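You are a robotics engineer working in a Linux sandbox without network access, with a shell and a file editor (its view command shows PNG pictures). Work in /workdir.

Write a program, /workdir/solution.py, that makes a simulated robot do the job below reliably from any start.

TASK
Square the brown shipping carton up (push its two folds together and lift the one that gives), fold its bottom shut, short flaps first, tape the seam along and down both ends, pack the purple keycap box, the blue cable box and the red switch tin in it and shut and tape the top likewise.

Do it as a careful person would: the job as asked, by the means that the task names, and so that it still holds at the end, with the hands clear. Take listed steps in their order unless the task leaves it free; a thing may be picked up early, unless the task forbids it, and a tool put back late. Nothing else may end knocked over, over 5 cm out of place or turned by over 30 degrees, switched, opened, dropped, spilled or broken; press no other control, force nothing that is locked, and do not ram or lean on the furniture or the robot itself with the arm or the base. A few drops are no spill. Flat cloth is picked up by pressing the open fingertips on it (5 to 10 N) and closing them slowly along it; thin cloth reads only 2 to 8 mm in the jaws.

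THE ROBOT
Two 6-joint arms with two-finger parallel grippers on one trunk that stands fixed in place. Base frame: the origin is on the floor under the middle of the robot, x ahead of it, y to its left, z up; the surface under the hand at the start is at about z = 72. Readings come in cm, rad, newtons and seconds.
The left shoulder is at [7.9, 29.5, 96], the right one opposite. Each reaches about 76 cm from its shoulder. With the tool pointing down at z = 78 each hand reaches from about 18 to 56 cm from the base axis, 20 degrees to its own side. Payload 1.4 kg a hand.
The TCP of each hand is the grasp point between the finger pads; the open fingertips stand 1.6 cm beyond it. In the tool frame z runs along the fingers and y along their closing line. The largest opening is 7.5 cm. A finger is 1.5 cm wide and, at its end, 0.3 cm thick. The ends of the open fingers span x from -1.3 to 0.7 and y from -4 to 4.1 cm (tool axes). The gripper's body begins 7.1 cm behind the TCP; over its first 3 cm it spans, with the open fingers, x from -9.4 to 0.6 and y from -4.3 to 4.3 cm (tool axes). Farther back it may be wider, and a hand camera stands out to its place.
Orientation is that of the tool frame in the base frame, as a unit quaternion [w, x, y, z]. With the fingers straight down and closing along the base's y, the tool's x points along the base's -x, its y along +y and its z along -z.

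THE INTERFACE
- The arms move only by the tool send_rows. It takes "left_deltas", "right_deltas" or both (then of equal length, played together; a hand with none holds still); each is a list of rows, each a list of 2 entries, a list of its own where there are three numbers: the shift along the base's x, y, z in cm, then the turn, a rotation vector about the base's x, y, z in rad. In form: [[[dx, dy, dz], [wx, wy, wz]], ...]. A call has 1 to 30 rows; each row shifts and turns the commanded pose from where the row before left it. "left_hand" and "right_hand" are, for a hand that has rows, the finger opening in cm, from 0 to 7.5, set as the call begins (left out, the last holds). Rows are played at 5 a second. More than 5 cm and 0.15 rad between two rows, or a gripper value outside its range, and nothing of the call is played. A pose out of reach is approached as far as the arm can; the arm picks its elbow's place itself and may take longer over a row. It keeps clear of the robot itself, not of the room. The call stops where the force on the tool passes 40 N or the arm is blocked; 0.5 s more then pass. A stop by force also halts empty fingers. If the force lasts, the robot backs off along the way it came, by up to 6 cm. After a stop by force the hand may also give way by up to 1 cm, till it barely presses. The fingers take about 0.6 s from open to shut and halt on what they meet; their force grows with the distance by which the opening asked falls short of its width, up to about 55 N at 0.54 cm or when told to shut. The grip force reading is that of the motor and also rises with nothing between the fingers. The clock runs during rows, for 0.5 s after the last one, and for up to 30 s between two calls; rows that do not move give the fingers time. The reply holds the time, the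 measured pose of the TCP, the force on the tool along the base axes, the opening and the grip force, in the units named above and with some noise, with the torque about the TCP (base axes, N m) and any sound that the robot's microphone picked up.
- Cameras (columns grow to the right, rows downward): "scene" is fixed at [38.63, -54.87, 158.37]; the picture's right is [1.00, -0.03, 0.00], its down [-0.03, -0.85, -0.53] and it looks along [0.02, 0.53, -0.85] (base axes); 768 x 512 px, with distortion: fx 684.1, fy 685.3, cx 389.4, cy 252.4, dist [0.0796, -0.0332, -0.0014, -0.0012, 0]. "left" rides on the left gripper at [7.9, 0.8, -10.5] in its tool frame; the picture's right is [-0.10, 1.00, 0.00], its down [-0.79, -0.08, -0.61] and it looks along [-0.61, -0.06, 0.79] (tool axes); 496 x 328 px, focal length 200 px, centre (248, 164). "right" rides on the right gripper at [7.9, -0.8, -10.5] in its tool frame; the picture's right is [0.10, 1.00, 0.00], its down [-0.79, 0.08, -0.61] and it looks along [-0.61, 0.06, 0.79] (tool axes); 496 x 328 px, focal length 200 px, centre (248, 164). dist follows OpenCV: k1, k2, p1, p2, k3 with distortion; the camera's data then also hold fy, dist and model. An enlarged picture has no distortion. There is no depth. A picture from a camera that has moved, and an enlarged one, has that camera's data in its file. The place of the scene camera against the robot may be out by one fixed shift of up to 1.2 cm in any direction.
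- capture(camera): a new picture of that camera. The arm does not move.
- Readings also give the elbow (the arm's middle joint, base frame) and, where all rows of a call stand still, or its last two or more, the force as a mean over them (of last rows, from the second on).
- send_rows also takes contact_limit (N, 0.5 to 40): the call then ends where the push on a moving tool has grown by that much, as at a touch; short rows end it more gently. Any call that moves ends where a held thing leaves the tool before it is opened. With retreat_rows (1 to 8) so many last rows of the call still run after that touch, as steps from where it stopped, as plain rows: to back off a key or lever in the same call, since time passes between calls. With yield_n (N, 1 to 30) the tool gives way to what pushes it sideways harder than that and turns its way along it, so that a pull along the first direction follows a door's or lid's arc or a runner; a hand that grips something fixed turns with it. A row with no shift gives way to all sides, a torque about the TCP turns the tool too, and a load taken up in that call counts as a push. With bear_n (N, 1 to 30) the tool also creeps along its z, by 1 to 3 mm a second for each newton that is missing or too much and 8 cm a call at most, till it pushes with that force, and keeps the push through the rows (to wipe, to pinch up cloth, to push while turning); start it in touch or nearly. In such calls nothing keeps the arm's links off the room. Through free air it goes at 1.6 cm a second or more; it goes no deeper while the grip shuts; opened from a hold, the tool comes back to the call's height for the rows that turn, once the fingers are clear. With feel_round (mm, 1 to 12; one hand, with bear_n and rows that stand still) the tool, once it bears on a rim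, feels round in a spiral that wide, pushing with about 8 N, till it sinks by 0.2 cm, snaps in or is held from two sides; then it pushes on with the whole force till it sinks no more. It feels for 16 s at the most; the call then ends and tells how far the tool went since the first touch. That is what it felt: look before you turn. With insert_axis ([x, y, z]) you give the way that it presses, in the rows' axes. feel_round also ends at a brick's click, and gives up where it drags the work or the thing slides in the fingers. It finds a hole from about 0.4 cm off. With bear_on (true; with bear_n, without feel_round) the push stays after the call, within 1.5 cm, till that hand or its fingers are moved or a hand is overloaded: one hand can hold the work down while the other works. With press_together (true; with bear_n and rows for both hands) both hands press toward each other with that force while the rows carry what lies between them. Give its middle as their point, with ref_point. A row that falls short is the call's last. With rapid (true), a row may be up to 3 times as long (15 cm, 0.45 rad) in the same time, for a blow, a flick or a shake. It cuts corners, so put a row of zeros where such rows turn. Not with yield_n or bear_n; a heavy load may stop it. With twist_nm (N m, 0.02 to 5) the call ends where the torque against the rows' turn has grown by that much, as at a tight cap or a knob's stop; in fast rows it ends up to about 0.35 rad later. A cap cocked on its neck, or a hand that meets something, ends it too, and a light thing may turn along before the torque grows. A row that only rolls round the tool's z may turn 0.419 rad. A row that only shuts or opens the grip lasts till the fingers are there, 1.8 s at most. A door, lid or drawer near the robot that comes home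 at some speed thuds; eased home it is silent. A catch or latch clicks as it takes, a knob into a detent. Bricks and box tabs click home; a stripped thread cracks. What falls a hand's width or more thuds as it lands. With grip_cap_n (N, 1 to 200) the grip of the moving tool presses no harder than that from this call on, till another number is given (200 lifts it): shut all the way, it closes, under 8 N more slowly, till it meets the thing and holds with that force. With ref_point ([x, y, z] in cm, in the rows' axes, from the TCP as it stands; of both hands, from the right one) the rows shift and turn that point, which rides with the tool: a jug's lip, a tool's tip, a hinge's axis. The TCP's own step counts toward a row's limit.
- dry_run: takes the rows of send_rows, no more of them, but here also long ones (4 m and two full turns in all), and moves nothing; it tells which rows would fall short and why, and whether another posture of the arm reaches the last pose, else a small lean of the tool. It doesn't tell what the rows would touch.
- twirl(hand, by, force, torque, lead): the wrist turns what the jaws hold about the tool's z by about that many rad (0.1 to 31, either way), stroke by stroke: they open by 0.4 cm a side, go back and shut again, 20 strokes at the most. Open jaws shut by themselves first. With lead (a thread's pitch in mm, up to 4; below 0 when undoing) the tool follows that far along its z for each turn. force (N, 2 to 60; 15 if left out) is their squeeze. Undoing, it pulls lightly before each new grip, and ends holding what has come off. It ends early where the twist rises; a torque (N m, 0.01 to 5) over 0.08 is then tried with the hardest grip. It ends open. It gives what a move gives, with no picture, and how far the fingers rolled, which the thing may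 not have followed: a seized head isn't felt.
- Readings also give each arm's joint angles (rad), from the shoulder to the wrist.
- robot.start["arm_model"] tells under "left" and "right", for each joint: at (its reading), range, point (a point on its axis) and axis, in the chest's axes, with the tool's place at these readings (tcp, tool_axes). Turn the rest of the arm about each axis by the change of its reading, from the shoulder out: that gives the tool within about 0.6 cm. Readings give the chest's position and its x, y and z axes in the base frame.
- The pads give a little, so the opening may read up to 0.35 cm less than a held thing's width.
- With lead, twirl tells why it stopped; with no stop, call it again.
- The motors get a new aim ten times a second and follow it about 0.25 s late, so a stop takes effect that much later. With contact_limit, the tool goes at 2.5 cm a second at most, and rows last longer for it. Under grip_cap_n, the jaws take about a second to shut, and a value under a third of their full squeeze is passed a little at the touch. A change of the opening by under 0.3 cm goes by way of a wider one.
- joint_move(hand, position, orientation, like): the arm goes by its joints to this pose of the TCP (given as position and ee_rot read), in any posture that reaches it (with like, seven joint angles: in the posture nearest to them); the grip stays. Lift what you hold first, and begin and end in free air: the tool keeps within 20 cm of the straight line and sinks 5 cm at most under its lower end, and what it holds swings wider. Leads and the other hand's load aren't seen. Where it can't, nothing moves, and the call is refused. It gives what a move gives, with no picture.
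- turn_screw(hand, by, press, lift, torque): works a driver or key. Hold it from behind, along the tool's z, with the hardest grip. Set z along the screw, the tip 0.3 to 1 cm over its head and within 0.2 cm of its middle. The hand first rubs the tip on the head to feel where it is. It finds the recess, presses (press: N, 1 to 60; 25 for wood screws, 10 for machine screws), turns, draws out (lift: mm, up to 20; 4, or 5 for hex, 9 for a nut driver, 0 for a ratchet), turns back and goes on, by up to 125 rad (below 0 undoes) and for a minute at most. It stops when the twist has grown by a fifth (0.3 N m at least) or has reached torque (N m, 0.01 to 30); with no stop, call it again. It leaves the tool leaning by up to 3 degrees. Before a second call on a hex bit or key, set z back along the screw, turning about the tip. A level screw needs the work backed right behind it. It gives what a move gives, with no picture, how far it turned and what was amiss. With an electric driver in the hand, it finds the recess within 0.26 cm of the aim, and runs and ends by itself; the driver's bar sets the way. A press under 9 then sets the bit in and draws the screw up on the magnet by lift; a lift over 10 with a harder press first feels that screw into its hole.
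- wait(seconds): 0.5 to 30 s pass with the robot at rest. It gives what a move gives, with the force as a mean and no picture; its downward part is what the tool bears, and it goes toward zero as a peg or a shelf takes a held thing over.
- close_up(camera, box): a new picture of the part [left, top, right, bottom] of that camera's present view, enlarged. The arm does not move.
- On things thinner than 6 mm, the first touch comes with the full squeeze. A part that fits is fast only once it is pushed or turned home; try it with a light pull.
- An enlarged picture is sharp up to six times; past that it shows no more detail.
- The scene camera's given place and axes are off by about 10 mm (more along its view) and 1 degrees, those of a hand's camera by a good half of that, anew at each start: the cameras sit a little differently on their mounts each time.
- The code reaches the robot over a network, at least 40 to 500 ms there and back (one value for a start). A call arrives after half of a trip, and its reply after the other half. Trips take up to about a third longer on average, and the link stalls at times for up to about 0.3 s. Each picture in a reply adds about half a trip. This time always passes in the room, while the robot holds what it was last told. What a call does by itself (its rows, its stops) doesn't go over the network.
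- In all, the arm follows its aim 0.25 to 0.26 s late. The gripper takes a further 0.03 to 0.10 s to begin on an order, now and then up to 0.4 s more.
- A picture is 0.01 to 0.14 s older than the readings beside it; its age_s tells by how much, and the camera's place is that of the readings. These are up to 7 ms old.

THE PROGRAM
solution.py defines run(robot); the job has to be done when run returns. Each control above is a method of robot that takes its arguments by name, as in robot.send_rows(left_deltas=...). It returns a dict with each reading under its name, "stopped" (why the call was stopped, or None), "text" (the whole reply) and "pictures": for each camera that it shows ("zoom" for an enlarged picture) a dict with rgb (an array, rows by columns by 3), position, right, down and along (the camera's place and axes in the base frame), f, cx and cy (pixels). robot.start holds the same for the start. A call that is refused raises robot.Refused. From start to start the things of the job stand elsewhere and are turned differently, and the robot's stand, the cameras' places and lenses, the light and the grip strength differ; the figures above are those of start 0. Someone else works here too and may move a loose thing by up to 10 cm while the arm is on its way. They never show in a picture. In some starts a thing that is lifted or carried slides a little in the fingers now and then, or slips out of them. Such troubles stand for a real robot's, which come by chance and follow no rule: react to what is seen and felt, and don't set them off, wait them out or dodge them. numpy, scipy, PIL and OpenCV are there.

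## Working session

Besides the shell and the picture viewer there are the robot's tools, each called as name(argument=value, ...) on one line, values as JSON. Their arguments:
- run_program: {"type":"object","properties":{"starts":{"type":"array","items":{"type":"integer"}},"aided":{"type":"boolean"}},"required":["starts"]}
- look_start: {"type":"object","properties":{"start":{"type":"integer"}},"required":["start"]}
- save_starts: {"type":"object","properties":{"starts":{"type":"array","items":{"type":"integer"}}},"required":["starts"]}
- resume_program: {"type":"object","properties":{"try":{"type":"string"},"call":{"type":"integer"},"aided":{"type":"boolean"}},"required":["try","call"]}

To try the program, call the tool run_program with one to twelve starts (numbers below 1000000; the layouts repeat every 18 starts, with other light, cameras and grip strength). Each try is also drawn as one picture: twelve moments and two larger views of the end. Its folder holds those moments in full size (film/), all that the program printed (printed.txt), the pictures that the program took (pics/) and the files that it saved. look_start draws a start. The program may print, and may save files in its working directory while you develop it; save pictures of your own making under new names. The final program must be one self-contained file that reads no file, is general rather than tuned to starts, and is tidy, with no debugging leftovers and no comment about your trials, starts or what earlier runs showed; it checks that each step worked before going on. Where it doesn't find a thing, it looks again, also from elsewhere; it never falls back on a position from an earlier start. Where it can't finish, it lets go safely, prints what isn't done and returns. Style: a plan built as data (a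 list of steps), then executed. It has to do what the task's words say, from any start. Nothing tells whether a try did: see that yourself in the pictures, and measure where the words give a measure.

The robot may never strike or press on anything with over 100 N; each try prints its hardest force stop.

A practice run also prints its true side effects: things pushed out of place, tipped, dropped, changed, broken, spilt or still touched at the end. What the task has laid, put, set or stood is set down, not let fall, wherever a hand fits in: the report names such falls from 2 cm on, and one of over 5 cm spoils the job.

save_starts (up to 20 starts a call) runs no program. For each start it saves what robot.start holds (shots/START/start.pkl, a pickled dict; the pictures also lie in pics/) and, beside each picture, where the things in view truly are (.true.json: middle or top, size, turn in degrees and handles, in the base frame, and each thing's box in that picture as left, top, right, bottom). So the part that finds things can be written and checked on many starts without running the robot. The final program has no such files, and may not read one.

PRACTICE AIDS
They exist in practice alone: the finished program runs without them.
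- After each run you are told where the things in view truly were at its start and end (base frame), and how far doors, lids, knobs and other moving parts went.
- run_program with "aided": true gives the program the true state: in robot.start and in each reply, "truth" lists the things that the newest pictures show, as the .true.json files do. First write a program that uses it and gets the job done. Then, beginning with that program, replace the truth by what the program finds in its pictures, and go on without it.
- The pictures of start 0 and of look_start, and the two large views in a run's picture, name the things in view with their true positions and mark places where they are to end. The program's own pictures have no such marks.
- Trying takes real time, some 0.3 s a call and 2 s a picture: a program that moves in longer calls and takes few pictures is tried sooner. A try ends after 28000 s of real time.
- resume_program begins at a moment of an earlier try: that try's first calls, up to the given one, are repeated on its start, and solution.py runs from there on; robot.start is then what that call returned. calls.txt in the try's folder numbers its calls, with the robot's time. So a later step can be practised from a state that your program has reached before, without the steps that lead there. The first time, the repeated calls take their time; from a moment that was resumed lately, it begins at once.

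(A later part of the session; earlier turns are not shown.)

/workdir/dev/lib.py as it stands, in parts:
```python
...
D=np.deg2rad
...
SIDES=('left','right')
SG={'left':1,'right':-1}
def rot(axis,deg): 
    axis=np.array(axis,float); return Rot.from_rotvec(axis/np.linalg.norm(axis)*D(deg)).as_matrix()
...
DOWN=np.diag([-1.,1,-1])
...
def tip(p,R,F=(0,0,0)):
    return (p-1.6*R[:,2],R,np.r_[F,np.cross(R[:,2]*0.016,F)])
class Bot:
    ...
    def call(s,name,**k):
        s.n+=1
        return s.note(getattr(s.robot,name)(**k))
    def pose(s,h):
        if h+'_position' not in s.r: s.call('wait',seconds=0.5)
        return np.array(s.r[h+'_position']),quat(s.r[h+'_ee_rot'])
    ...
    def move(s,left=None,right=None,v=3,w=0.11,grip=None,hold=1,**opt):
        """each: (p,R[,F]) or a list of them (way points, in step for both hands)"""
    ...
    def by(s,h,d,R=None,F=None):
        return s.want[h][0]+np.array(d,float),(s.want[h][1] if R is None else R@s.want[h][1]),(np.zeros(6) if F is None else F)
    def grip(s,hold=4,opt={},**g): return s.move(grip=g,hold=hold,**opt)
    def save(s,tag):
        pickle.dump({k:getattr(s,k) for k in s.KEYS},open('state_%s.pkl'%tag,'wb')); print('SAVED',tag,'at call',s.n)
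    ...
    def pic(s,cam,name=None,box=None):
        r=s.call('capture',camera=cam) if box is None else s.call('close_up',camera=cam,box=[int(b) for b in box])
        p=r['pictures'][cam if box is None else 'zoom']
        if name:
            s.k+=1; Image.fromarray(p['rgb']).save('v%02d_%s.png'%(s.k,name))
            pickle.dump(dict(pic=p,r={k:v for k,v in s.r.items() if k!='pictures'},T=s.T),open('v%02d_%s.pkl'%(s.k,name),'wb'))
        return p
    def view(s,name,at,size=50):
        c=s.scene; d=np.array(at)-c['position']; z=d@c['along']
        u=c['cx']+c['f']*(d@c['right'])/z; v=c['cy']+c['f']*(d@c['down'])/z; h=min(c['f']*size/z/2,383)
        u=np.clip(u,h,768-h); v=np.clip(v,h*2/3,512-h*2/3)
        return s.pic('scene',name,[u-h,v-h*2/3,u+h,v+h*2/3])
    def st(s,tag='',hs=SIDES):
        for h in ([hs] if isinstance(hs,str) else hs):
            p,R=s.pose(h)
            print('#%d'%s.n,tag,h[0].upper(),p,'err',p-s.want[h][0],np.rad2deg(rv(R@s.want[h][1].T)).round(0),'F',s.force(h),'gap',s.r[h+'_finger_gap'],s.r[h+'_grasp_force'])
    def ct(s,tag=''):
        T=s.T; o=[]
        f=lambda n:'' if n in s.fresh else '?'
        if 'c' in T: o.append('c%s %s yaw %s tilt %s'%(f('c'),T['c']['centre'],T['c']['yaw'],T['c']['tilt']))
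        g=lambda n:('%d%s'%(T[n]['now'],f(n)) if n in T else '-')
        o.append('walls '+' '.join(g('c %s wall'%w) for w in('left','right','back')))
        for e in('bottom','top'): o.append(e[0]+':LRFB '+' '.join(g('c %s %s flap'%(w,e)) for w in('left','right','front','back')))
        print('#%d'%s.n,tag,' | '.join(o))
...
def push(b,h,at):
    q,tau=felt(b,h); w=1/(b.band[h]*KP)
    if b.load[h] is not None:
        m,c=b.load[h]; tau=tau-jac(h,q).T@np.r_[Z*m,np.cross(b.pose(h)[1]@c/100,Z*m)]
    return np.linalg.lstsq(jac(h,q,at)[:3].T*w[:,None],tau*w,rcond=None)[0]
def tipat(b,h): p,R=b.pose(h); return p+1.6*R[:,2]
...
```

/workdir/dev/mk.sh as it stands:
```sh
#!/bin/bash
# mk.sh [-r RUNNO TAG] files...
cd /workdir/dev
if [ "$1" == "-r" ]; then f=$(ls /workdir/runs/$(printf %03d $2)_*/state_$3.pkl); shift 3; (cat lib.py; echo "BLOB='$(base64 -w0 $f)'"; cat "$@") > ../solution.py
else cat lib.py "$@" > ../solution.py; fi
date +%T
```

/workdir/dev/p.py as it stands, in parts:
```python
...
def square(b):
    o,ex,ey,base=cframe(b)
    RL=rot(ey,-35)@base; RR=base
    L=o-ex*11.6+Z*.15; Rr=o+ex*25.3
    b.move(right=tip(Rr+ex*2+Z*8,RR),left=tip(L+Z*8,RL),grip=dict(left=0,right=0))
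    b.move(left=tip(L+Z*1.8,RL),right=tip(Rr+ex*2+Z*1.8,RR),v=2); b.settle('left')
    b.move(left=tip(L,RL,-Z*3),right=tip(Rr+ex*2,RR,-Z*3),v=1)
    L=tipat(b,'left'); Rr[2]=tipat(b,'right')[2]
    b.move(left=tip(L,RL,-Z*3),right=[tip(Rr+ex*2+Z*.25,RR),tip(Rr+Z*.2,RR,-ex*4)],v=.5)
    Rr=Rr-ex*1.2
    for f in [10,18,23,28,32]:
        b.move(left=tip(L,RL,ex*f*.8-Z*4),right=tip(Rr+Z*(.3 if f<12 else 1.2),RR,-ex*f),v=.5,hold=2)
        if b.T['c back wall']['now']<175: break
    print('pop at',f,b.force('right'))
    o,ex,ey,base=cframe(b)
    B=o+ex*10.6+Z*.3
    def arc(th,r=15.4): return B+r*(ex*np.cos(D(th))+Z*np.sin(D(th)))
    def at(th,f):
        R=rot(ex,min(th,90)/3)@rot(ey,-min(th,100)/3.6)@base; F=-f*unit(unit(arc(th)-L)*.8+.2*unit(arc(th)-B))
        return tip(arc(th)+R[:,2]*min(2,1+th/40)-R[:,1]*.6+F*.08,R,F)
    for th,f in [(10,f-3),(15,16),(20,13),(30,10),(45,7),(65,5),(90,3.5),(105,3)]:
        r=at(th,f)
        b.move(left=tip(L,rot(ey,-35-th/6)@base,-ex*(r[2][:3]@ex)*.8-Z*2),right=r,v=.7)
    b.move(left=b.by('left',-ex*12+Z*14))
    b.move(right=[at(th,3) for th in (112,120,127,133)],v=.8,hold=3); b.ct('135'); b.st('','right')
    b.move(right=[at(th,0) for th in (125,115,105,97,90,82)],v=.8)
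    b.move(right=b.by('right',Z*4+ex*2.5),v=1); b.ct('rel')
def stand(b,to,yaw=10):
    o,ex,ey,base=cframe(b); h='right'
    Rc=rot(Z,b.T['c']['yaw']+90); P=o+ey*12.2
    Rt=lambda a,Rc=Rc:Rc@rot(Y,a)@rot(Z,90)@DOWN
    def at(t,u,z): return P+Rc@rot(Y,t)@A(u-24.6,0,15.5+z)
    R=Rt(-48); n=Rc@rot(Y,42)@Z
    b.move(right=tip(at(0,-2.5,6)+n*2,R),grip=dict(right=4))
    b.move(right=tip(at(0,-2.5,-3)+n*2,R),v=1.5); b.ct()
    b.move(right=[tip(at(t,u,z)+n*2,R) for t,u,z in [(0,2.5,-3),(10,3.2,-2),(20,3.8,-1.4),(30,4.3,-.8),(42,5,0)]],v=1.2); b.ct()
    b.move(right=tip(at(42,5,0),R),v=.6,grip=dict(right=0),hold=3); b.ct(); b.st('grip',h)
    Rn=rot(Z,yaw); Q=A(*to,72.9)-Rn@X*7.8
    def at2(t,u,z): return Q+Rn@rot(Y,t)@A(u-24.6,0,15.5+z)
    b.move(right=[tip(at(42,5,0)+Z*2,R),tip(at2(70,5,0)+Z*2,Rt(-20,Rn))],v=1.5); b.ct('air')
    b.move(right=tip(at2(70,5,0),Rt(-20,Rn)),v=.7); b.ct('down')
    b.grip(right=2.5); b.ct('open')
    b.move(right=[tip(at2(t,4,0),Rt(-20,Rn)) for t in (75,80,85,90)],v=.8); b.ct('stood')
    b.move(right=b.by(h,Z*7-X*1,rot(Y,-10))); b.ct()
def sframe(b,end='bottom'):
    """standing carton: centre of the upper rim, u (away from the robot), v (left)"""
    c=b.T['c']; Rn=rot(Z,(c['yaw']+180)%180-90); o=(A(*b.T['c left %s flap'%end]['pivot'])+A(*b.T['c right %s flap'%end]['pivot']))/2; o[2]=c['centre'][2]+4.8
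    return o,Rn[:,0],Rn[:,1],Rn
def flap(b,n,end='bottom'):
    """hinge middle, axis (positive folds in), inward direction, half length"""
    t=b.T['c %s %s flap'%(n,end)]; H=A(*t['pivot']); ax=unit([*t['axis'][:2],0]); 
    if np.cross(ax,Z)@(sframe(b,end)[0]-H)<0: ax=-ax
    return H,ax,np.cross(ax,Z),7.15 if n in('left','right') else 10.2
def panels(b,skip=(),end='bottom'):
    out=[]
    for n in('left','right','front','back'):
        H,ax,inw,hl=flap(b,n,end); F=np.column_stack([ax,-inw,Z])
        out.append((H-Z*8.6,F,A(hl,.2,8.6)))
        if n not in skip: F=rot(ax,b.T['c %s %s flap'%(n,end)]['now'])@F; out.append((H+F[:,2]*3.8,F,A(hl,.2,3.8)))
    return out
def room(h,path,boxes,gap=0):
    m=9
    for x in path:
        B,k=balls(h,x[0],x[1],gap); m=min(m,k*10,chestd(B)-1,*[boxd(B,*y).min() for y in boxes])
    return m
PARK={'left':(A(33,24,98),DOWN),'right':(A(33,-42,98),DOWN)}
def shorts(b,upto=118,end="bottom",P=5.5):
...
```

resume_program(try="runs/026_start2", call=68, aided=true)

```text
start 2: the program ran to its end; ended at 179 s after 13 calls; force stops 0; side effects: none; picture: runs/028_start2/film.png
truly, at the start (base frame, cm): brown shipping carton middle [45.0, -8.3, 73.1], turned -93.0 degrees; purple keycap box middle [39.6, 21.6, 74.4], turned -46.0 degrees; brown shipping carton inside top [40.8, -8.1, 80.7], turned -93.0 degrees; blue cable box middle [66.3, 14.8, 74.7], turned -93.0 degrees; red switch tin middle [58.4, 8.2, 75.0], turned -68.0 degrees; folded purple t-shirt middle [39.5, 59.9, 75.1], turned -89.0 degrees; folded purple t-shirt middle [39.2, 60.2, 73.0], turned -91.0 degrees; brown shipping carton front bottom flap middle [36.4, -7.8, 73.1], turned to 0.0 degrees (shut 90.0, open 0.0); brown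 shipping carton left bottom flap middle [36.9, -4.9, 73.7], turned to 0.0 degrees (shut 90.0, open 0.0); brown shipping carton back bottom flap middle [35.6, -22.8, 74.0], turned to 0.0 degrees (shut 90.0, open 0.0); brown shipping carton left wall middle [45.1, -5.2, 73.7], turned to 2.0 degrees (shut 90.0, open 0.0); brown shipping carton back wall middle [44.3, -23.2, 74.0], turned to 178.0 degrees (shut 90.0, open 0.0); packing board middle [47.6, -15.9, 72.4], turned -93.0 degrees; brown shipping carton left top flap middle [53.4, -5.6, 73.7], turned to 0.0 degrees (shut 90.0, open 0.0); brown shipping carton front top flap middle [53.6, -8.7, 73.1], turned to 0.0 degrees (shut 90.0, open 0.0); brown shipping carton back top flap middle [52.9, -23.6, 74.0], turned to 0.0 degrees (shut 90.0, open 0.0)
truly, at the end (base frame, cm): brown shipping carton middle [41.9, -16.6, 85.3], turned -106.0 degrees; purple keycap box middle [39.6, 21.6, 74.4], turned -46.0 degrees; brown shipping carton inside top [49.3, -18.8, 89.5], turned -106.0 degrees; blue cable box middle [66.3, 14.7, 74.7], turned -93.0 degrees; red switch tin middle [58.9, 9.2, 75.0], turned -65.0 degrees; brown shipping carton left bottom flap middle [51.4, -10.9, 93.0], turned to 28.8 degrees (shut 90.0, open 0.0); brown shipping carton right bottom flap middle [46.8, -27.9, 93.0], turned to 31.3 degrees (shut 90.0, open 0.0); brown shipping carton left wall middle [52.1, -9.2, 85.3], turned to 84.4 degrees (shut 90.0, open 0.0); brown shipping carton right wall middle [46.1, -29.7, 85.3], turned to 84.4 degrees (shut 90.0, open 0.0); brown shipping carton front bottom flap middle [41.9, -16.6, 93.9], turned to -1.5 degrees (shut 90.0, open 0.0); brown shipping carton back bottom flap middle [56.3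, -22.3, 93.9], turned to -1.5 degrees (shut 90.0, open 0.0); brown shipping carton left top flap middle [52.0, -9.3, 77.0], turned to 1.2 degrees (shut 90.0, open 0.0); brown shipping carton right top flap middle [46.1, -29.7, 77.0], turned to -0.8 degrees (shut 90.0, open 0.0); brown shipping carton back wall middle [56.2, -22.3, 85.3], turned to 95.6 degrees (shut 90.0, open 0.0); red tape gun middle [46.6, -48.5, 75.8], turned 52.0 degrees; brown shipping carton front top flap middle [41.6, -16.5, 76.7], turned to -4.3 degrees (shut 90.0, open 0.0)
truly, parts that move: brown shipping carton front bottom flap turns from 90 (shut) to 0 (open) degrees: 0 at the start, -11.8 to 1.2 on the way, -1.5 at the end; brown shipping carton left bottom flap turns from 90 (shut) to 0 (open) degrees: 0 at the start, -0.9 to 56.4 on the way, 28.8 at the end; brown shipping carton back bottom flap turns from 90 (shut) to 0 (open) degrees: 0 at the start, -13.2 to 1.5 on the way, -1.5 at the end; brown shipping carton left wall turns from 90 (shut) to 0 (open) degrees: 2 at the start, 2 to 84.4 on the way, 84.4 at the end; brown shipping carton back wall turns from 90 (shut) to 0 (open) degrees: 178 at the start, 95.6 to 178 on the way, 95.6 at the end; brown shipping carton left top flap turns from 90 (shut) to 0 (open) degrees: 0 at the start, 0 to 1.3 on the way, 1.2 at the end; brown shipping carton front top flap turns from 90 (shut) to 0 (open) degrees: 0 at the start, -19.6 to 2 on the way, -4.3 at the end; brown shipping carton back top flap turns from 90 (shut) to 0 (open) degrees: 0 at the start, -0.8 to 19.8 on the way, 7.1 at the end
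  !IK left [ 46.29   4.64 100.7 ] [-0.51  0.89  0.41  1.58 -0.32  0.71] -0.04
  !IK left [52.85 -5.28 99.55] [-0.57  1.09  0.24  1.58 -0.52  1.29] -0.72
  !IK left [52.56 -6.12 97.05] [-0.58  1.13  0.24  1.53 -0.52  1.28] -0.62
#74 20 c [41.1, -16.6, 85.3] yaw -99.0 tilt 90 | walls 79 79 100 | b:LRFB 20 21 -1 -1 | t:LRFB 1 0 0 1?
    [array([-1.37,  0.32,  0.56]), array([0.28, 1.2 , 0.04])] [array([-4.68,  2.05, -1.93]), array([-0.1 ,  0.71,  0.2 ])]
  !IK left [51.27 -9.97 96.7 ] [-0.63  1.15  0.24  1.46 -0.57  1.21] -0.62
#75 40 c [41.2, -16.4, 85.3] yaw -99.0 tilt 90 | walls 79 79 101 | b:LRFB 29 36 -3 -5 | t:LRFB 1 0 0 1
    [array([-1.73, -3.81, -3.32]), array([ 1.16,  3.66, -4.17])] [array([-4.39,  3.06, -1.81]), array([-0.07,  0.62,  0.11])]
  !IK left [ 50.71 -11.64  95.65] [-0.65  1.17  0.24  1.4  -0.62  1.17] -0.57
#76 60 c [41.4, -16.4, 85.3] yaw -99.0 tilt 90 | walls 79 79 100 | b:LRFB 39 49 -5 -9 | t:LRFB 1 0 -2 3
    [array([-1.93, -3.71, -4.3 ]), array([ 2.01,  4.12, -7.34])] [array([-3.83,  3.85, -0.71]), array([-0.06,  0.1 ,  0.56])]
  !IK left [ 50.26 -13.01  93.8 ] [-0.66  1.21  0.24  1.33 -0.66  1.15] -0.49
#77 90 c [43.0, -16.7, 85.1] yaw -100.0 tilt 90 | walls 79 79 100 | b:LRFB 52 56 -10 -12 | t:LRFB 1 0 -14 15
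    [array([-0.82, -4.39, -9.95]), array([  5.71,   6.4 , -19.07])] [array([-2.01,  4.14,  1.2 ]), array([ 1.06, -1.03,  2.76])]
  !IK left [ 50.02 -13.73  90.8 ] [-0.67  1.26  0.24  1.27 -0.65  1.13] -0.41
#78 118 c [43.6, -16.8, 84.9] yaw -100.0 tilt 90 | walls 80 80 100 | b:LRFB 56 59 -11 -13 | t:LRFB 1 0 -19 19
    [array([-0.4 , -1.77, -8.66]), array([  9.01,   6.07, -24.94])] [array([-1.35,  3.77,  3.55]), array([ 1.54, -0.95,  4.74])]
  !IK left [ 50.09 -13.52  89.3 ] [-0.67  1.29  0.24  1.25 -0.65  1.14] -0.36
#79  rel c [41.9, -16.6, 85.3] yaw -106.0 tilt 90 | walls 84 84 95 | b:LRFB 41 52 -1 -3 | t:LRFB 1 0 -4 7
  !IK left [ 51.15 -10.38  95.29] [-0.61  1.18  0.24  1.39 -0.67  1.2 ] -0.49
SAVED b at call 81
```

```bash
cd /workdir/dev
python3 - <<'E'
s=open('p.py').read()
s=s.replace("v=.8,hold=3); b.ct('135'); b.st('','right')","v=.8,hold=3); b.call('wait',seconds=8); b.ct('135')")
s=s.replace("v=1.5); b.ct()","v=1.5)").replace("v=1.2); b.ct()","v=1.2)").replace("hold=3); b.ct(); b.st('grip',h)","hold=3)").replace("; b.ct('air')","").replace("; b.ct('down')","").replace("; b.ct('open')","").replace("; b.ct('stood')","")
s+='''def prebend(b,n,end='bottom'):
    H,ax,inw,hl=flap(b,n,end); u=ax*np.sign(ax[0]); Rn=np.column_stack([u,np.cross(Z,u),Z]); bx=panels(b,[n],end)
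    def at(a,lean,pit,du,r=5):
        return tip(H+rot(ax,a)@(Z*r-inw*.17)+u*du,rot(ax,lean)@Rn@rot(Y,pit)@DOWN)
    def paths(*k):
        return [at(0,0,*k,r=9),at(0,0,*k)],[at(a,a,*k) for a in(13,27,40,54)],[at(40,40,*k),at(27,27,*k)],[at(27,27,*k,r=10)]
    res=sorted([(round(float(room(h,sum(paths(pit,du),[]),bx,3.5)),2),h,pit,du) for h in SIDES for pit in(0,-10,-20,-30) for du in(-4,-2,0,2,4)],reverse=True); print(res[:3])
    _,h,*k=res[0]; P=paths(*k)
    b.move(**{h:[(P[0][0][0]+Z*1,P[0][0][1]),P[0][0]]},grip={h:3.5}); b.move(**{h:P[0][1]},v=1.5); b.grip(**{h:0})
    b.move(**{h:P[1]},w=.08,hold=10); b.ct('50')
    b.move(**{h:P[2]}); b.grip(**{h:3.5}); b.move(**{h:P[3]}); b.ct('away')
'''
open('p.py','w').write(s)
E
cat > e12.py <<'E'
def run(robot):
    b=Bot(robot); b.pic('scene')
    square(b)
    b.save('a')
    stand(b,(43,-12))
    b.pic('scene'); b.save('b')
    prebend(b,'left'); prebend(b,'right'); b.move(**PARK); b.pic('scene'); b.save('c')
    shorts(b)
    b.view('sh',sframe(b)[0],60); b.save('d')
E
./mk.sh -r 19 a p.py e12.py
```

```text
01:32:26
```

resume_program(try="runs/019_start2", call=13, aided=true)

```text
start 2: the program ran to its end; ended at 172 s after 60 calls; force stops 0; side effects: none; picture: runs/029_start2/film.png
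truly, at the start (base frame, cm): brown shipping carton middle [45.0, -8.3, 73.1], turned -93.0 degrees; purple keycap box middle [39.6, 21.6, 74.4], turned -46.0 degrees; brown shipping carton inside top [40.8, -8.1, 80.7], turned -93.0 degrees; blue cable box middle [66.3, 14.8, 74.7], turned -93.0 degrees; red switch tin middle [58.4, 8.2, 75.0], turned -68.0 degrees; folded purple t-shirt middle [39.5, 59.9, 75.1], turned -89.0 degrees; folded purple t-shirt middle [39.2, 60.2, 73.0], turned -91.0 degrees; brown shipping carton front bottom flap middle [36.4, -7.8, 73.1], turned to 0.0 degrees (shut 90.0, open 0.0); brown shipping carton left bottom flap middle [36.9, -4.9, 73.7], turned to 0.0 degrees (shut 90.0, open 0.0); brown shipping carton back bottom flap middle [35.6, -22.8, 74.0], turned to 0.0 degrees (shut 90.0, open 0.0); brown shipping carton left wall middle [45.1, -5.2, 73.7], turned to 2.0 degrees (shut 90.0, open 0.0); brown shipping carton back wall middle [44.3, -23.2, 74.0], turned to 178.0 degrees (shut 90.0, open 0.0); packing board middle [47.6, -15.9, 72.4], turned -93.0 degrees; brown shipping carton left top flap middle [53.4, -5.6, 73.7], turned to 0.0 degrees (shut 90.0, open 0.0); brown shipping carton front top flap middle [53.6, -8.7, 73.1], turned to 0.0 degrees (shut 90.0, open 0.0); brown shipping carton back top flap middle [52.9, -23.6, 74.0], turned to 0.0 degrees (shut 90.0, open 0.0)
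truly, at the end (base frame, cm): brown shipping carton middle [37.2, -11.1, 85.3], turned -83.0 degrees; purple keycap box middle [39.6, 21.6, 74.4], turned -46.0 degrees; blue cable box middle [66.3, 14.8, 74.7], turned -93.0 degrees; red switch tin middle [58.9, 9.2, 75.0], turned -65.0 degrees; brown shipping carton left bottom flap middle [43.9, -3.6, 90.5], turned to 77.6 degrees (shut 90.0, open 0.0); brown shipping carton right bottom flap middle [45.9, -17.6, 91.2], turned to 67.5 degrees (shut 90.0, open 0.0); brown shipping carton left wall middle [43.6, 0.1, 85.3], turned to 87.4 degrees (shut 90.0, open 0.0); brown shipping carton right wall middle [46.1, -21.1, 85.3], turned to 87.4 degrees (shut 90.0, open 0.0); brown shipping carton back bottom flap middle [52.6, -9.9, 93.9], turned to -1.4 degrees (shut 90.0, open 0.0); brown shipping carton front bottom flap middle [37.1, -11.1, 93.9], turned to -1.5 degrees (shut 90.0, open 0.0); brown shipping carton left top flap middle [43.7, 0.0, 77.1], turned to 1.3 degrees (shut 90.0, open 0.0); brown shipping carton right top flap middle [46.1, -21.1, 77.1], turned to -0.0 degrees (shut 90.0, open 0.0); brown shipping carton back wall middle [52.5, -9.9, 85.3], turned to 92.6 degrees (shut 90.0, open 0.0); red tape gun middle [46.6, -48.5, 75.8], turned 52.0 degrees; brown shipping carton back top flap middle [52.4, -10.0, 76.7], turned to 1.6 degrees (shut 90.0, open 0.0); brown shipping carton front top flap middle [37.3, -11.1, 76.7], turned to 1.6 degrees (shut 90.0, open 0.0)
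truly, parts that move: brown shipping carton front bottom flap turns from 90 (shut) to 0 (open) degrees: 0 at the start, -3.8 to 1.2 on the way, -1.5 at the end; brown shipping carton left bottom flap turns from 90 (shut) to 0 (open) degrees: 0 at the start, -0.7 to 143.2 on the way, 77.6 at the end; brown shipping carton back bottom flap turns from 90 (shut) to 0 (open) degrees: 0 at the start, -4.3 to 5.3 on the way, -1.4 at the end; brown shipping carton left wall turns from 90 (shut) to 0 (open) degrees: 2 at the start, 2 to 135 on the way, 87.4 at the end; brown shipping carton back wall turns from 90 (shut) to 0 (open) degrees: 178 at the start, 45 to 178 on the way, 92.6 at the end; brown shipping carton left top flap turns from 90 (shut) to 0 (open) degrees: 0 at the start, 0 to 3.7 on the way, 1.3 at the end; brown shipping carton front top flap turns from 90 (shut) to 0 (open) degrees: 0 at the start, 0 to 6.9 on the way, 1.6 at the end; brown shipping carton back top flap turns from 90 (shut) to 0 (open) degrees: 0 at the start, -1 to 1.6 on the way, 1.6 at the end
pop at 23 [ -0.2 -21.4  -1.1]
#35 135 c [45.5, -6.3, 73.2] yaw -93.0 tilt 1 | walls 135 2? 45 | b:LRFB 0 0 1 0 | t:LRFB 3 0 0 -1
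#37 rel c [45.5, -6.3, 73.1] yaw -93.0 tilt 0 | walls 91 2? 88 | b:LRFB 0 0 1 0 | t:LRFB 1 0 0 -1
SAVED a at call 37
#46  c [37.2, -11.2, 85.3] yaw -81.0 tilt 90 | walls 85 2? 95 | b:LRFB 0 0 1 1 | t:LRFB 1 0 1 0
SAVED b at call 47
[(1.0, 'right', -30, 2), (0.84, 'right', -20, 0), (0.73, 'right', -30, 0)]
#51 50 c [37.5, -11.5, 85.5] yaw -83.0 tilt 90 | walls 85 85 95 | b:LRFB 51 0 -2 1 | t:LRFB 1 0 1 0
#54 away c [37.2, -10.8, 85.3] yaw -82.0 tilt 90 | walls 84 84 95 | b:LRFB 25 0 -1 1 | t:LRFB 1 0 1 0
[(0.63, 'right', -30, 0), (0.63, 'right', -30, -2), (0.35, 'right', -20, -4)]
#58 50 c [37.4, -10.6, 85.3] yaw -81.0 tilt 90 | walls 85 85 95 | b:LRFB 25 52 -1 -2 | t:LRFB 1 0 0 0
#61 away c [37.5, -11.2, 85.3] yaw -82.0 tilt 90 | walls 85 85 94 | b:LRFB 25 26 -1 -1 | t:LRFB 1 0 0 0
SAVED c at call 63
#66 20 c [37.5, -11.2, 85.3] yaw -82.0 tilt 90 | walls 85 85 94 | b:LRFB 25 26 -1 -1 | t:LRFB 1 0 0 0
    [array([-0.12, -0.74, -0.51]), array([-0.1 ,  0.35,  1.28])] [array([-0.1 , -1.  ,  0.14]), array([-0.23,  0.93, -0.03])]
#67 40 c [37.3, -11.2, 85.3] yaw -82.0 tilt 90 | walls 85 85 94 | b:LRFB 47 44 -1 -1 | t:LRFB 1 0 2 0
    [array([ 0.25, -2.67, -3.17]), array([-0.63,  1.88,  0.29])] [array([-0.3 , -0.99, -0.31]), array([-0.4 ,  0.9 , -0.37])]
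#68 60 c [37.2, -11.3, 85.3] yaw -83.0 tilt 90 | walls 85 85 94 | b:LRFB 66 59 -3 -2 | t:LRFB 1 0 2 0
    [array([ 0.89, -3.12, -6.05]), array([ 0.26,  2.77, -4.5 ])] [array([-0.43, -0.35, -0.27]), array([-0.59,  0.28, -0.24])]
#69 90 c [37.0, -11.3, 85.3] yaw -83.0 tilt 90 | walls 87 87 92 | b:LRFB 118 98 -1 -1 | t:LRFB 1 0 3 0
    [array([ 0.56,  0.67, -3.91]), array([ 0.08, -0.1 , -4.85])] [array([-1.16,  0.23, -1.68]), array([-0.6 ,  0.12, -0.77])]
#70 118 c [37.1, -11.3, 85.3] yaw -83.0 tilt 90 | walls 87 87 92 | b:LRFB 143 127 -1 -1 | t:LRFB 1 0 2 1
    [array([ 1.43,  1.66, -3.37]), array([-0.21, -3.14, -1.18])] [array([-1.41,  0.75, -1.55]), array([-0.33, -0.2 , -0.87])]
#71  rel c [37.2, -11.1, 85.3] yaw -83.0 tilt 90 | walls 87 87 92 | b:LRFB 77 67 -1 -1 | t:LRFB 1 0 1 1
  !IK right [ 45.94 -29.61  98.49] [-0.19  0.54  1.18  1.56  0.73 -1.89] -0.02
SAVED d at call 73
```

```bash
cd /workdir/dev
cat >> p.py <<'E'
def longs(b,end='bottom',P=6):
    o,u,v,Rn=sframe(b,end)
    def at(h,a,off=.3,r=6,f=0):
        sg=SG[h]; d=Z*np.cos(D(a))+u*sg*np.sin(D(a)); n=-u*sg*np.cos(D(a))+Z*np.sin(D(a))
        R=Rn@rot(Y,-10 if sg>0 else 0)@rot(X,-sg*58)@rot(Z,-90*sg)@DOWN
        return tip(o-u*sg*7.65+d*r+n*(off+.2),R,-n*f)
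    go=lambda aa,off=.3,r=6,f=0,**kw:b.move(**{h:[at(h,a,off,r,f*np.interp(a,[0,90],[.4,1])) for a in aa] for h in SIDES},**kw)
    go([0],2,11,grip=dict(left=0,right=0)); go([0],2)
    for aa in ([0,15],[30,45],[60,75,88]):
        go(aa,f=P,v=.8,hold=2); b.ct('%d'%aa[-1]); print('   ',[push(b,h,tipat(b,h)) for h in SIDES],[b.pose(h)[0]-b.want[h][0] for h in SIDES])
    b.view('shut',o,60)
    for t in (1,30,60):
        for i in range(0,t,30): b.call('wait',seconds=min(t,30))
        go([75,60,45,30],v=1.2); b.ct(' rel')
        if t<60: go([45,60,75,88],f=P,v=.8,hold=2)
    b.move(**{h:b.by(h,Z*4+v*SG[h]*12) for h in SIDES})
E
cat > e13.py <<'E'
def run(robot):
    b=Bot(robot); b.pic('scene')
    longs(b)
    b.view('sh',sframe(b)[0],60); b.call('wait',seconds=30); b.ct(); b.save('a')
E
./mk.sh -r 29 d p.py e13.py
```

```text
01:36:34
```

resume_program(try="runs/029_start2", call=73, aided=true)

```text
start 2: the program crashed; ended at 193 s after 12 calls; force stops 1, the hardest at 40 N; side effects: order carton back bottom is still touched; order carton front bottom is still touched; picture: runs/030_start2/film.png
truly, at the start (base frame, cm): brown shipping carton middle [45.0, -8.3, 73.1], turned -93.0 degrees; purple keycap box middle [39.6, 21.6, 74.4], turned -46.0 degrees; brown shipping carton inside top [40.8, -8.1, 80.7], turned -93.0 degrees; blue cable box middle [66.3, 14.8, 74.7], turned -93.0 degrees; red switch tin middle [58.4, 8.2, 75.0], turned -68.0 degrees; folded purple t-shirt middle [39.5, 59.9, 75.1], turned -89.0 degrees; folded purple t-shirt middle [39.2, 60.2, 73.0], turned -91.0 degrees; brown shipping carton front bottom flap middle [36.4, -7.8, 73.1], turned to 0.0 degrees (shut 90.0, open 0.0); brown shipping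 carton left bottom flap middle [36.9, -4.9, 73.7], turned to 0.0 degrees (shut 90.0, open 0.0); brown shipping carton back bottom flap middle [35.6, -22.8, 74.0], turned to 0.0 degrees (shut 90.0, open 0.0); brown shipping carton left wall middle [45.1, -5.2, 73.7], turned to 2.0 degrees (shut 90.0, open 0.0); brown shipping carton back wall middle [44.3, -23.2, 74.0], turned to 178.0 degrees (shut 90.0, open 0.0); packing board middle [47.6, -15.9, 72.4], turned -93.0 degrees; brown shipping carton left top flap middle [53.4, -5.6, 73.7], turned to 0.0 degrees (shut 90.0, open 0.0); brown shipping carton front top flap middle [53.6, -8.7, 73.1], turned to 0.0 degrees (shut 90.0, open 0.0); brown shipping carton back top flap middle [52.9, -23.6, 74.0], turned to 0.0 degrees (shut 90.0, open 0.0)
truly, at the end (base frame, cm): brown shipping carton middle [40.4, -10.7, 85.3], turned -96.0 degrees; purple keycap box middle [39.6, 21.6, 74.4], turned -46.0 degrees; brown shipping carton inside top [48.1, -11.5, 89.4], turned -96.0 degrees; blue cable box middle [66.3, 14.7, 74.7], turned -93.0 degrees; red switch tin middle [58.9, 9.2, 75.0], turned -65.0 degrees; brown shipping carton front bottom flap middle [40.9, -10.7, 93.9], turned to 6.2 degrees (shut 90.0, open 0.0); brown shipping carton back bottom flap middle [55.5, -12.1, 93.6], turned to 5.3 degrees (shut 90.0, open 0.0); brown shipping carton right bottom flap middle [47.3, -18.5, 91.0], turned to 68.8 degrees (shut 90.0, open 0.0); brown shipping carton left bottom flap middle [48.9, -4.5, 90.4], turned to 77.5 degrees (shut 90.0, open 0.0); brown shipping carton back wall middle [55.6, -12.1, 85.0], turned to 89.7 degrees (shut 90.0, open 0.0); brown shipping carton right wall middle [46.9, -22.0, 85.2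], turned to 90.3 degrees (shut 90.0, open 0.0); brown shipping carton left wall middle [49.1, -0.8, 85.2], turned to 90.3 degrees (shut 90.0, open 0.0); brown shipping carton front top flap middle [40.2, -10.6, 76.7], turned to -0.7 degrees (shut 90.0, open 0.0); brown shipping carton back top flap middle [54.5, -12.0, 76.5], turned to 15.9 degrees (shut 90.0, open 0.0); brown shipping carton right top flap middle [46.7, -21.9, 76.9], turned to 1.4 degrees (shut 90.0, open 0.0); brown shipping carton left top flap middle [49.0, -0.8, 76.9], turned to 0.5 degrees (shut 90.0, open 0.0)
truly, parts that move: brown shipping carton front bottom flap turns from 90 (shut) to 0 (open) degrees: 0 at the start, -3.8 to 6.2 on the way, 6.2 at the end; brown shipping carton left bottom flap turns from 90 (shut) to 0 (open) degrees: 0 at the start, -0.7 to 143.2 on the way, 77.5 at the end; brown shipping carton back bottom flap turns from 90 (shut) to 0 (open) degrees: 0 at the start, -4.3 to 9.3 on the way, 5.3 at the end; brown shipping carton left wall turns from 90 (shut) to 0 (open) degrees: 2 at the start, 2 to 135 on the way, 90.3 at the end; brown shipping carton back wall turns from 90 (shut) to 0 (open) degrees: 178 at the start, 45 to 178 on the way, 89.7 at the end; brown shipping carton left top flap turns from 90 (shut) to 0 (open) degrees: 0 at the start, 0 to 3.7 on the way, 0.5 at the end; brown shipping carton front top flap turns from 90 (shut) to 0 (open) degrees: 0 at the start, -13.9 to 6.9 on the way, -0.7 at the end; brown shipping carton back top flap turns from 90 (shut) to 0 (open) degrees: 0 at the start, -1 to 19.1 on the way, 15.9 at the end
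 0.15  1.12  0.24  1.73  1.01 -1.52] -0.22
  !IK right [ 54.23 -10.72  96.95] [ 0.15  1.16  0.24  1.69  1.01 -1.51] -0.16
#78 15 c [38.4, -10.2, 85.3] yaw -93.0 tilt 89 | walls 90 87? 89 | b:LRFB 77 67 6 7 | t:LRFB 1 0 2 1
    [array([2.04, 1.39, 0.7 ]), array([-5.2 , -1.46,  0.68])] [array([-0.22,  0.34, -0.15]), array([ 0.77,  0.27, -0.07])]
#79 45 c [39.0, -10.3, 85.3] yaw -94.0 tilt 90 | walls 90 87? 89 | b:LRFB 77 67 5 8 | t:LRFB 1 0 1 3
    [array([ 6.68, -2.04, -2.97]), array([-11.61,  -2.01,  -5.23])] [array([-2.27, -0.04,  1.07]), array([4.68, 0.27, 2.28])]
#80 88 c [41.1, -10.5, 85.1] yaw -95.0 tilt 91 | walls 90 87? 89 | b:LRFB 77 68 5 9 | t:LRFB 1 0 -13 18
    [array([  6.79,  -6.58, -10.81]), array([-13.8 ,  -2.59,  -9.74])] [array([-2.33, -0.72,  4.03]), array([8.83, 0.19, 5.52])]
#83  rel c [38.7, -10.5, 85.3] yaw -96.0 tilt 90 | walls 90 90 89 | b:LRFB 77 68 5 9 | t:LRFB 0 1 4 4
  [84] stops so far: 1, the hardest at 40 N | stopped in row 10 (left hand): the force on the tool passed its limit at 40 N (the readings are from after the stop); the commanded pose is now the measured one
#84 STOP L [ 39.1  -10.7   94.73] err [-3.78 -1.33  3.09] [-2.  4. -6.] F [-1.7 -0.2  3.1] gap 0.0 0.0
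#84 STOP R [ 55.72 -12.07  97.75] err [ 9.05 -0.43  6.09] [  2. -29.  -1.] F [-1.2 -0.7  1.5] gap 0.0 42.6
#84  c [40.6, -10.7, 85.3] yaw -96.0 tilt 91 | walls 90 90 89 | b:LRFB 77 69 6 7 | t:LRFB 0 1 -1 17
Traceback (most recent call last):
  File "solution.py", line 332, in run
    longs(b)
    ~~~~~^^^
  File "solution.py", line 328, in longs
    if t<60: go([45,60,75,88],f=P,v=.8,hold=2)
             ~~^^^^^^^^^^^^^^^^^^^^^^^^^^^^^^^
  File "solution.py", line 320, in <lambda>
    go=lambda aa,off=.3,r=6,f=0,**kw:b.move(**{h:[at(h,a,off,r,f*np.interp(a,[0,90],[.4,1])) for a in aa] for h in SIDES},**kw)
                                     ~~~~~~^^^^^^^^^^^^^^^^^^^^^^^^^^^^^^^^^^^^^^^^^^^^^^^^^^^^^^^^^^^^^^^^^^^^^^^^^^^^^^^^^^^^
  File "solution.py", line 127, in move
    return s.play(paths,grip,**opt)
           ~~~~~~^^^^^^^^^^^^^^^^^^
  File "solution.py", line 105, in play
    s.st('STOP'); s.ct(); s.pic('scene','stop'); raise RuntimeError('stop')
                                                 ^^^^^^^^^^^^^^^^^^^^^^^^^^
RuntimeError: stop
```

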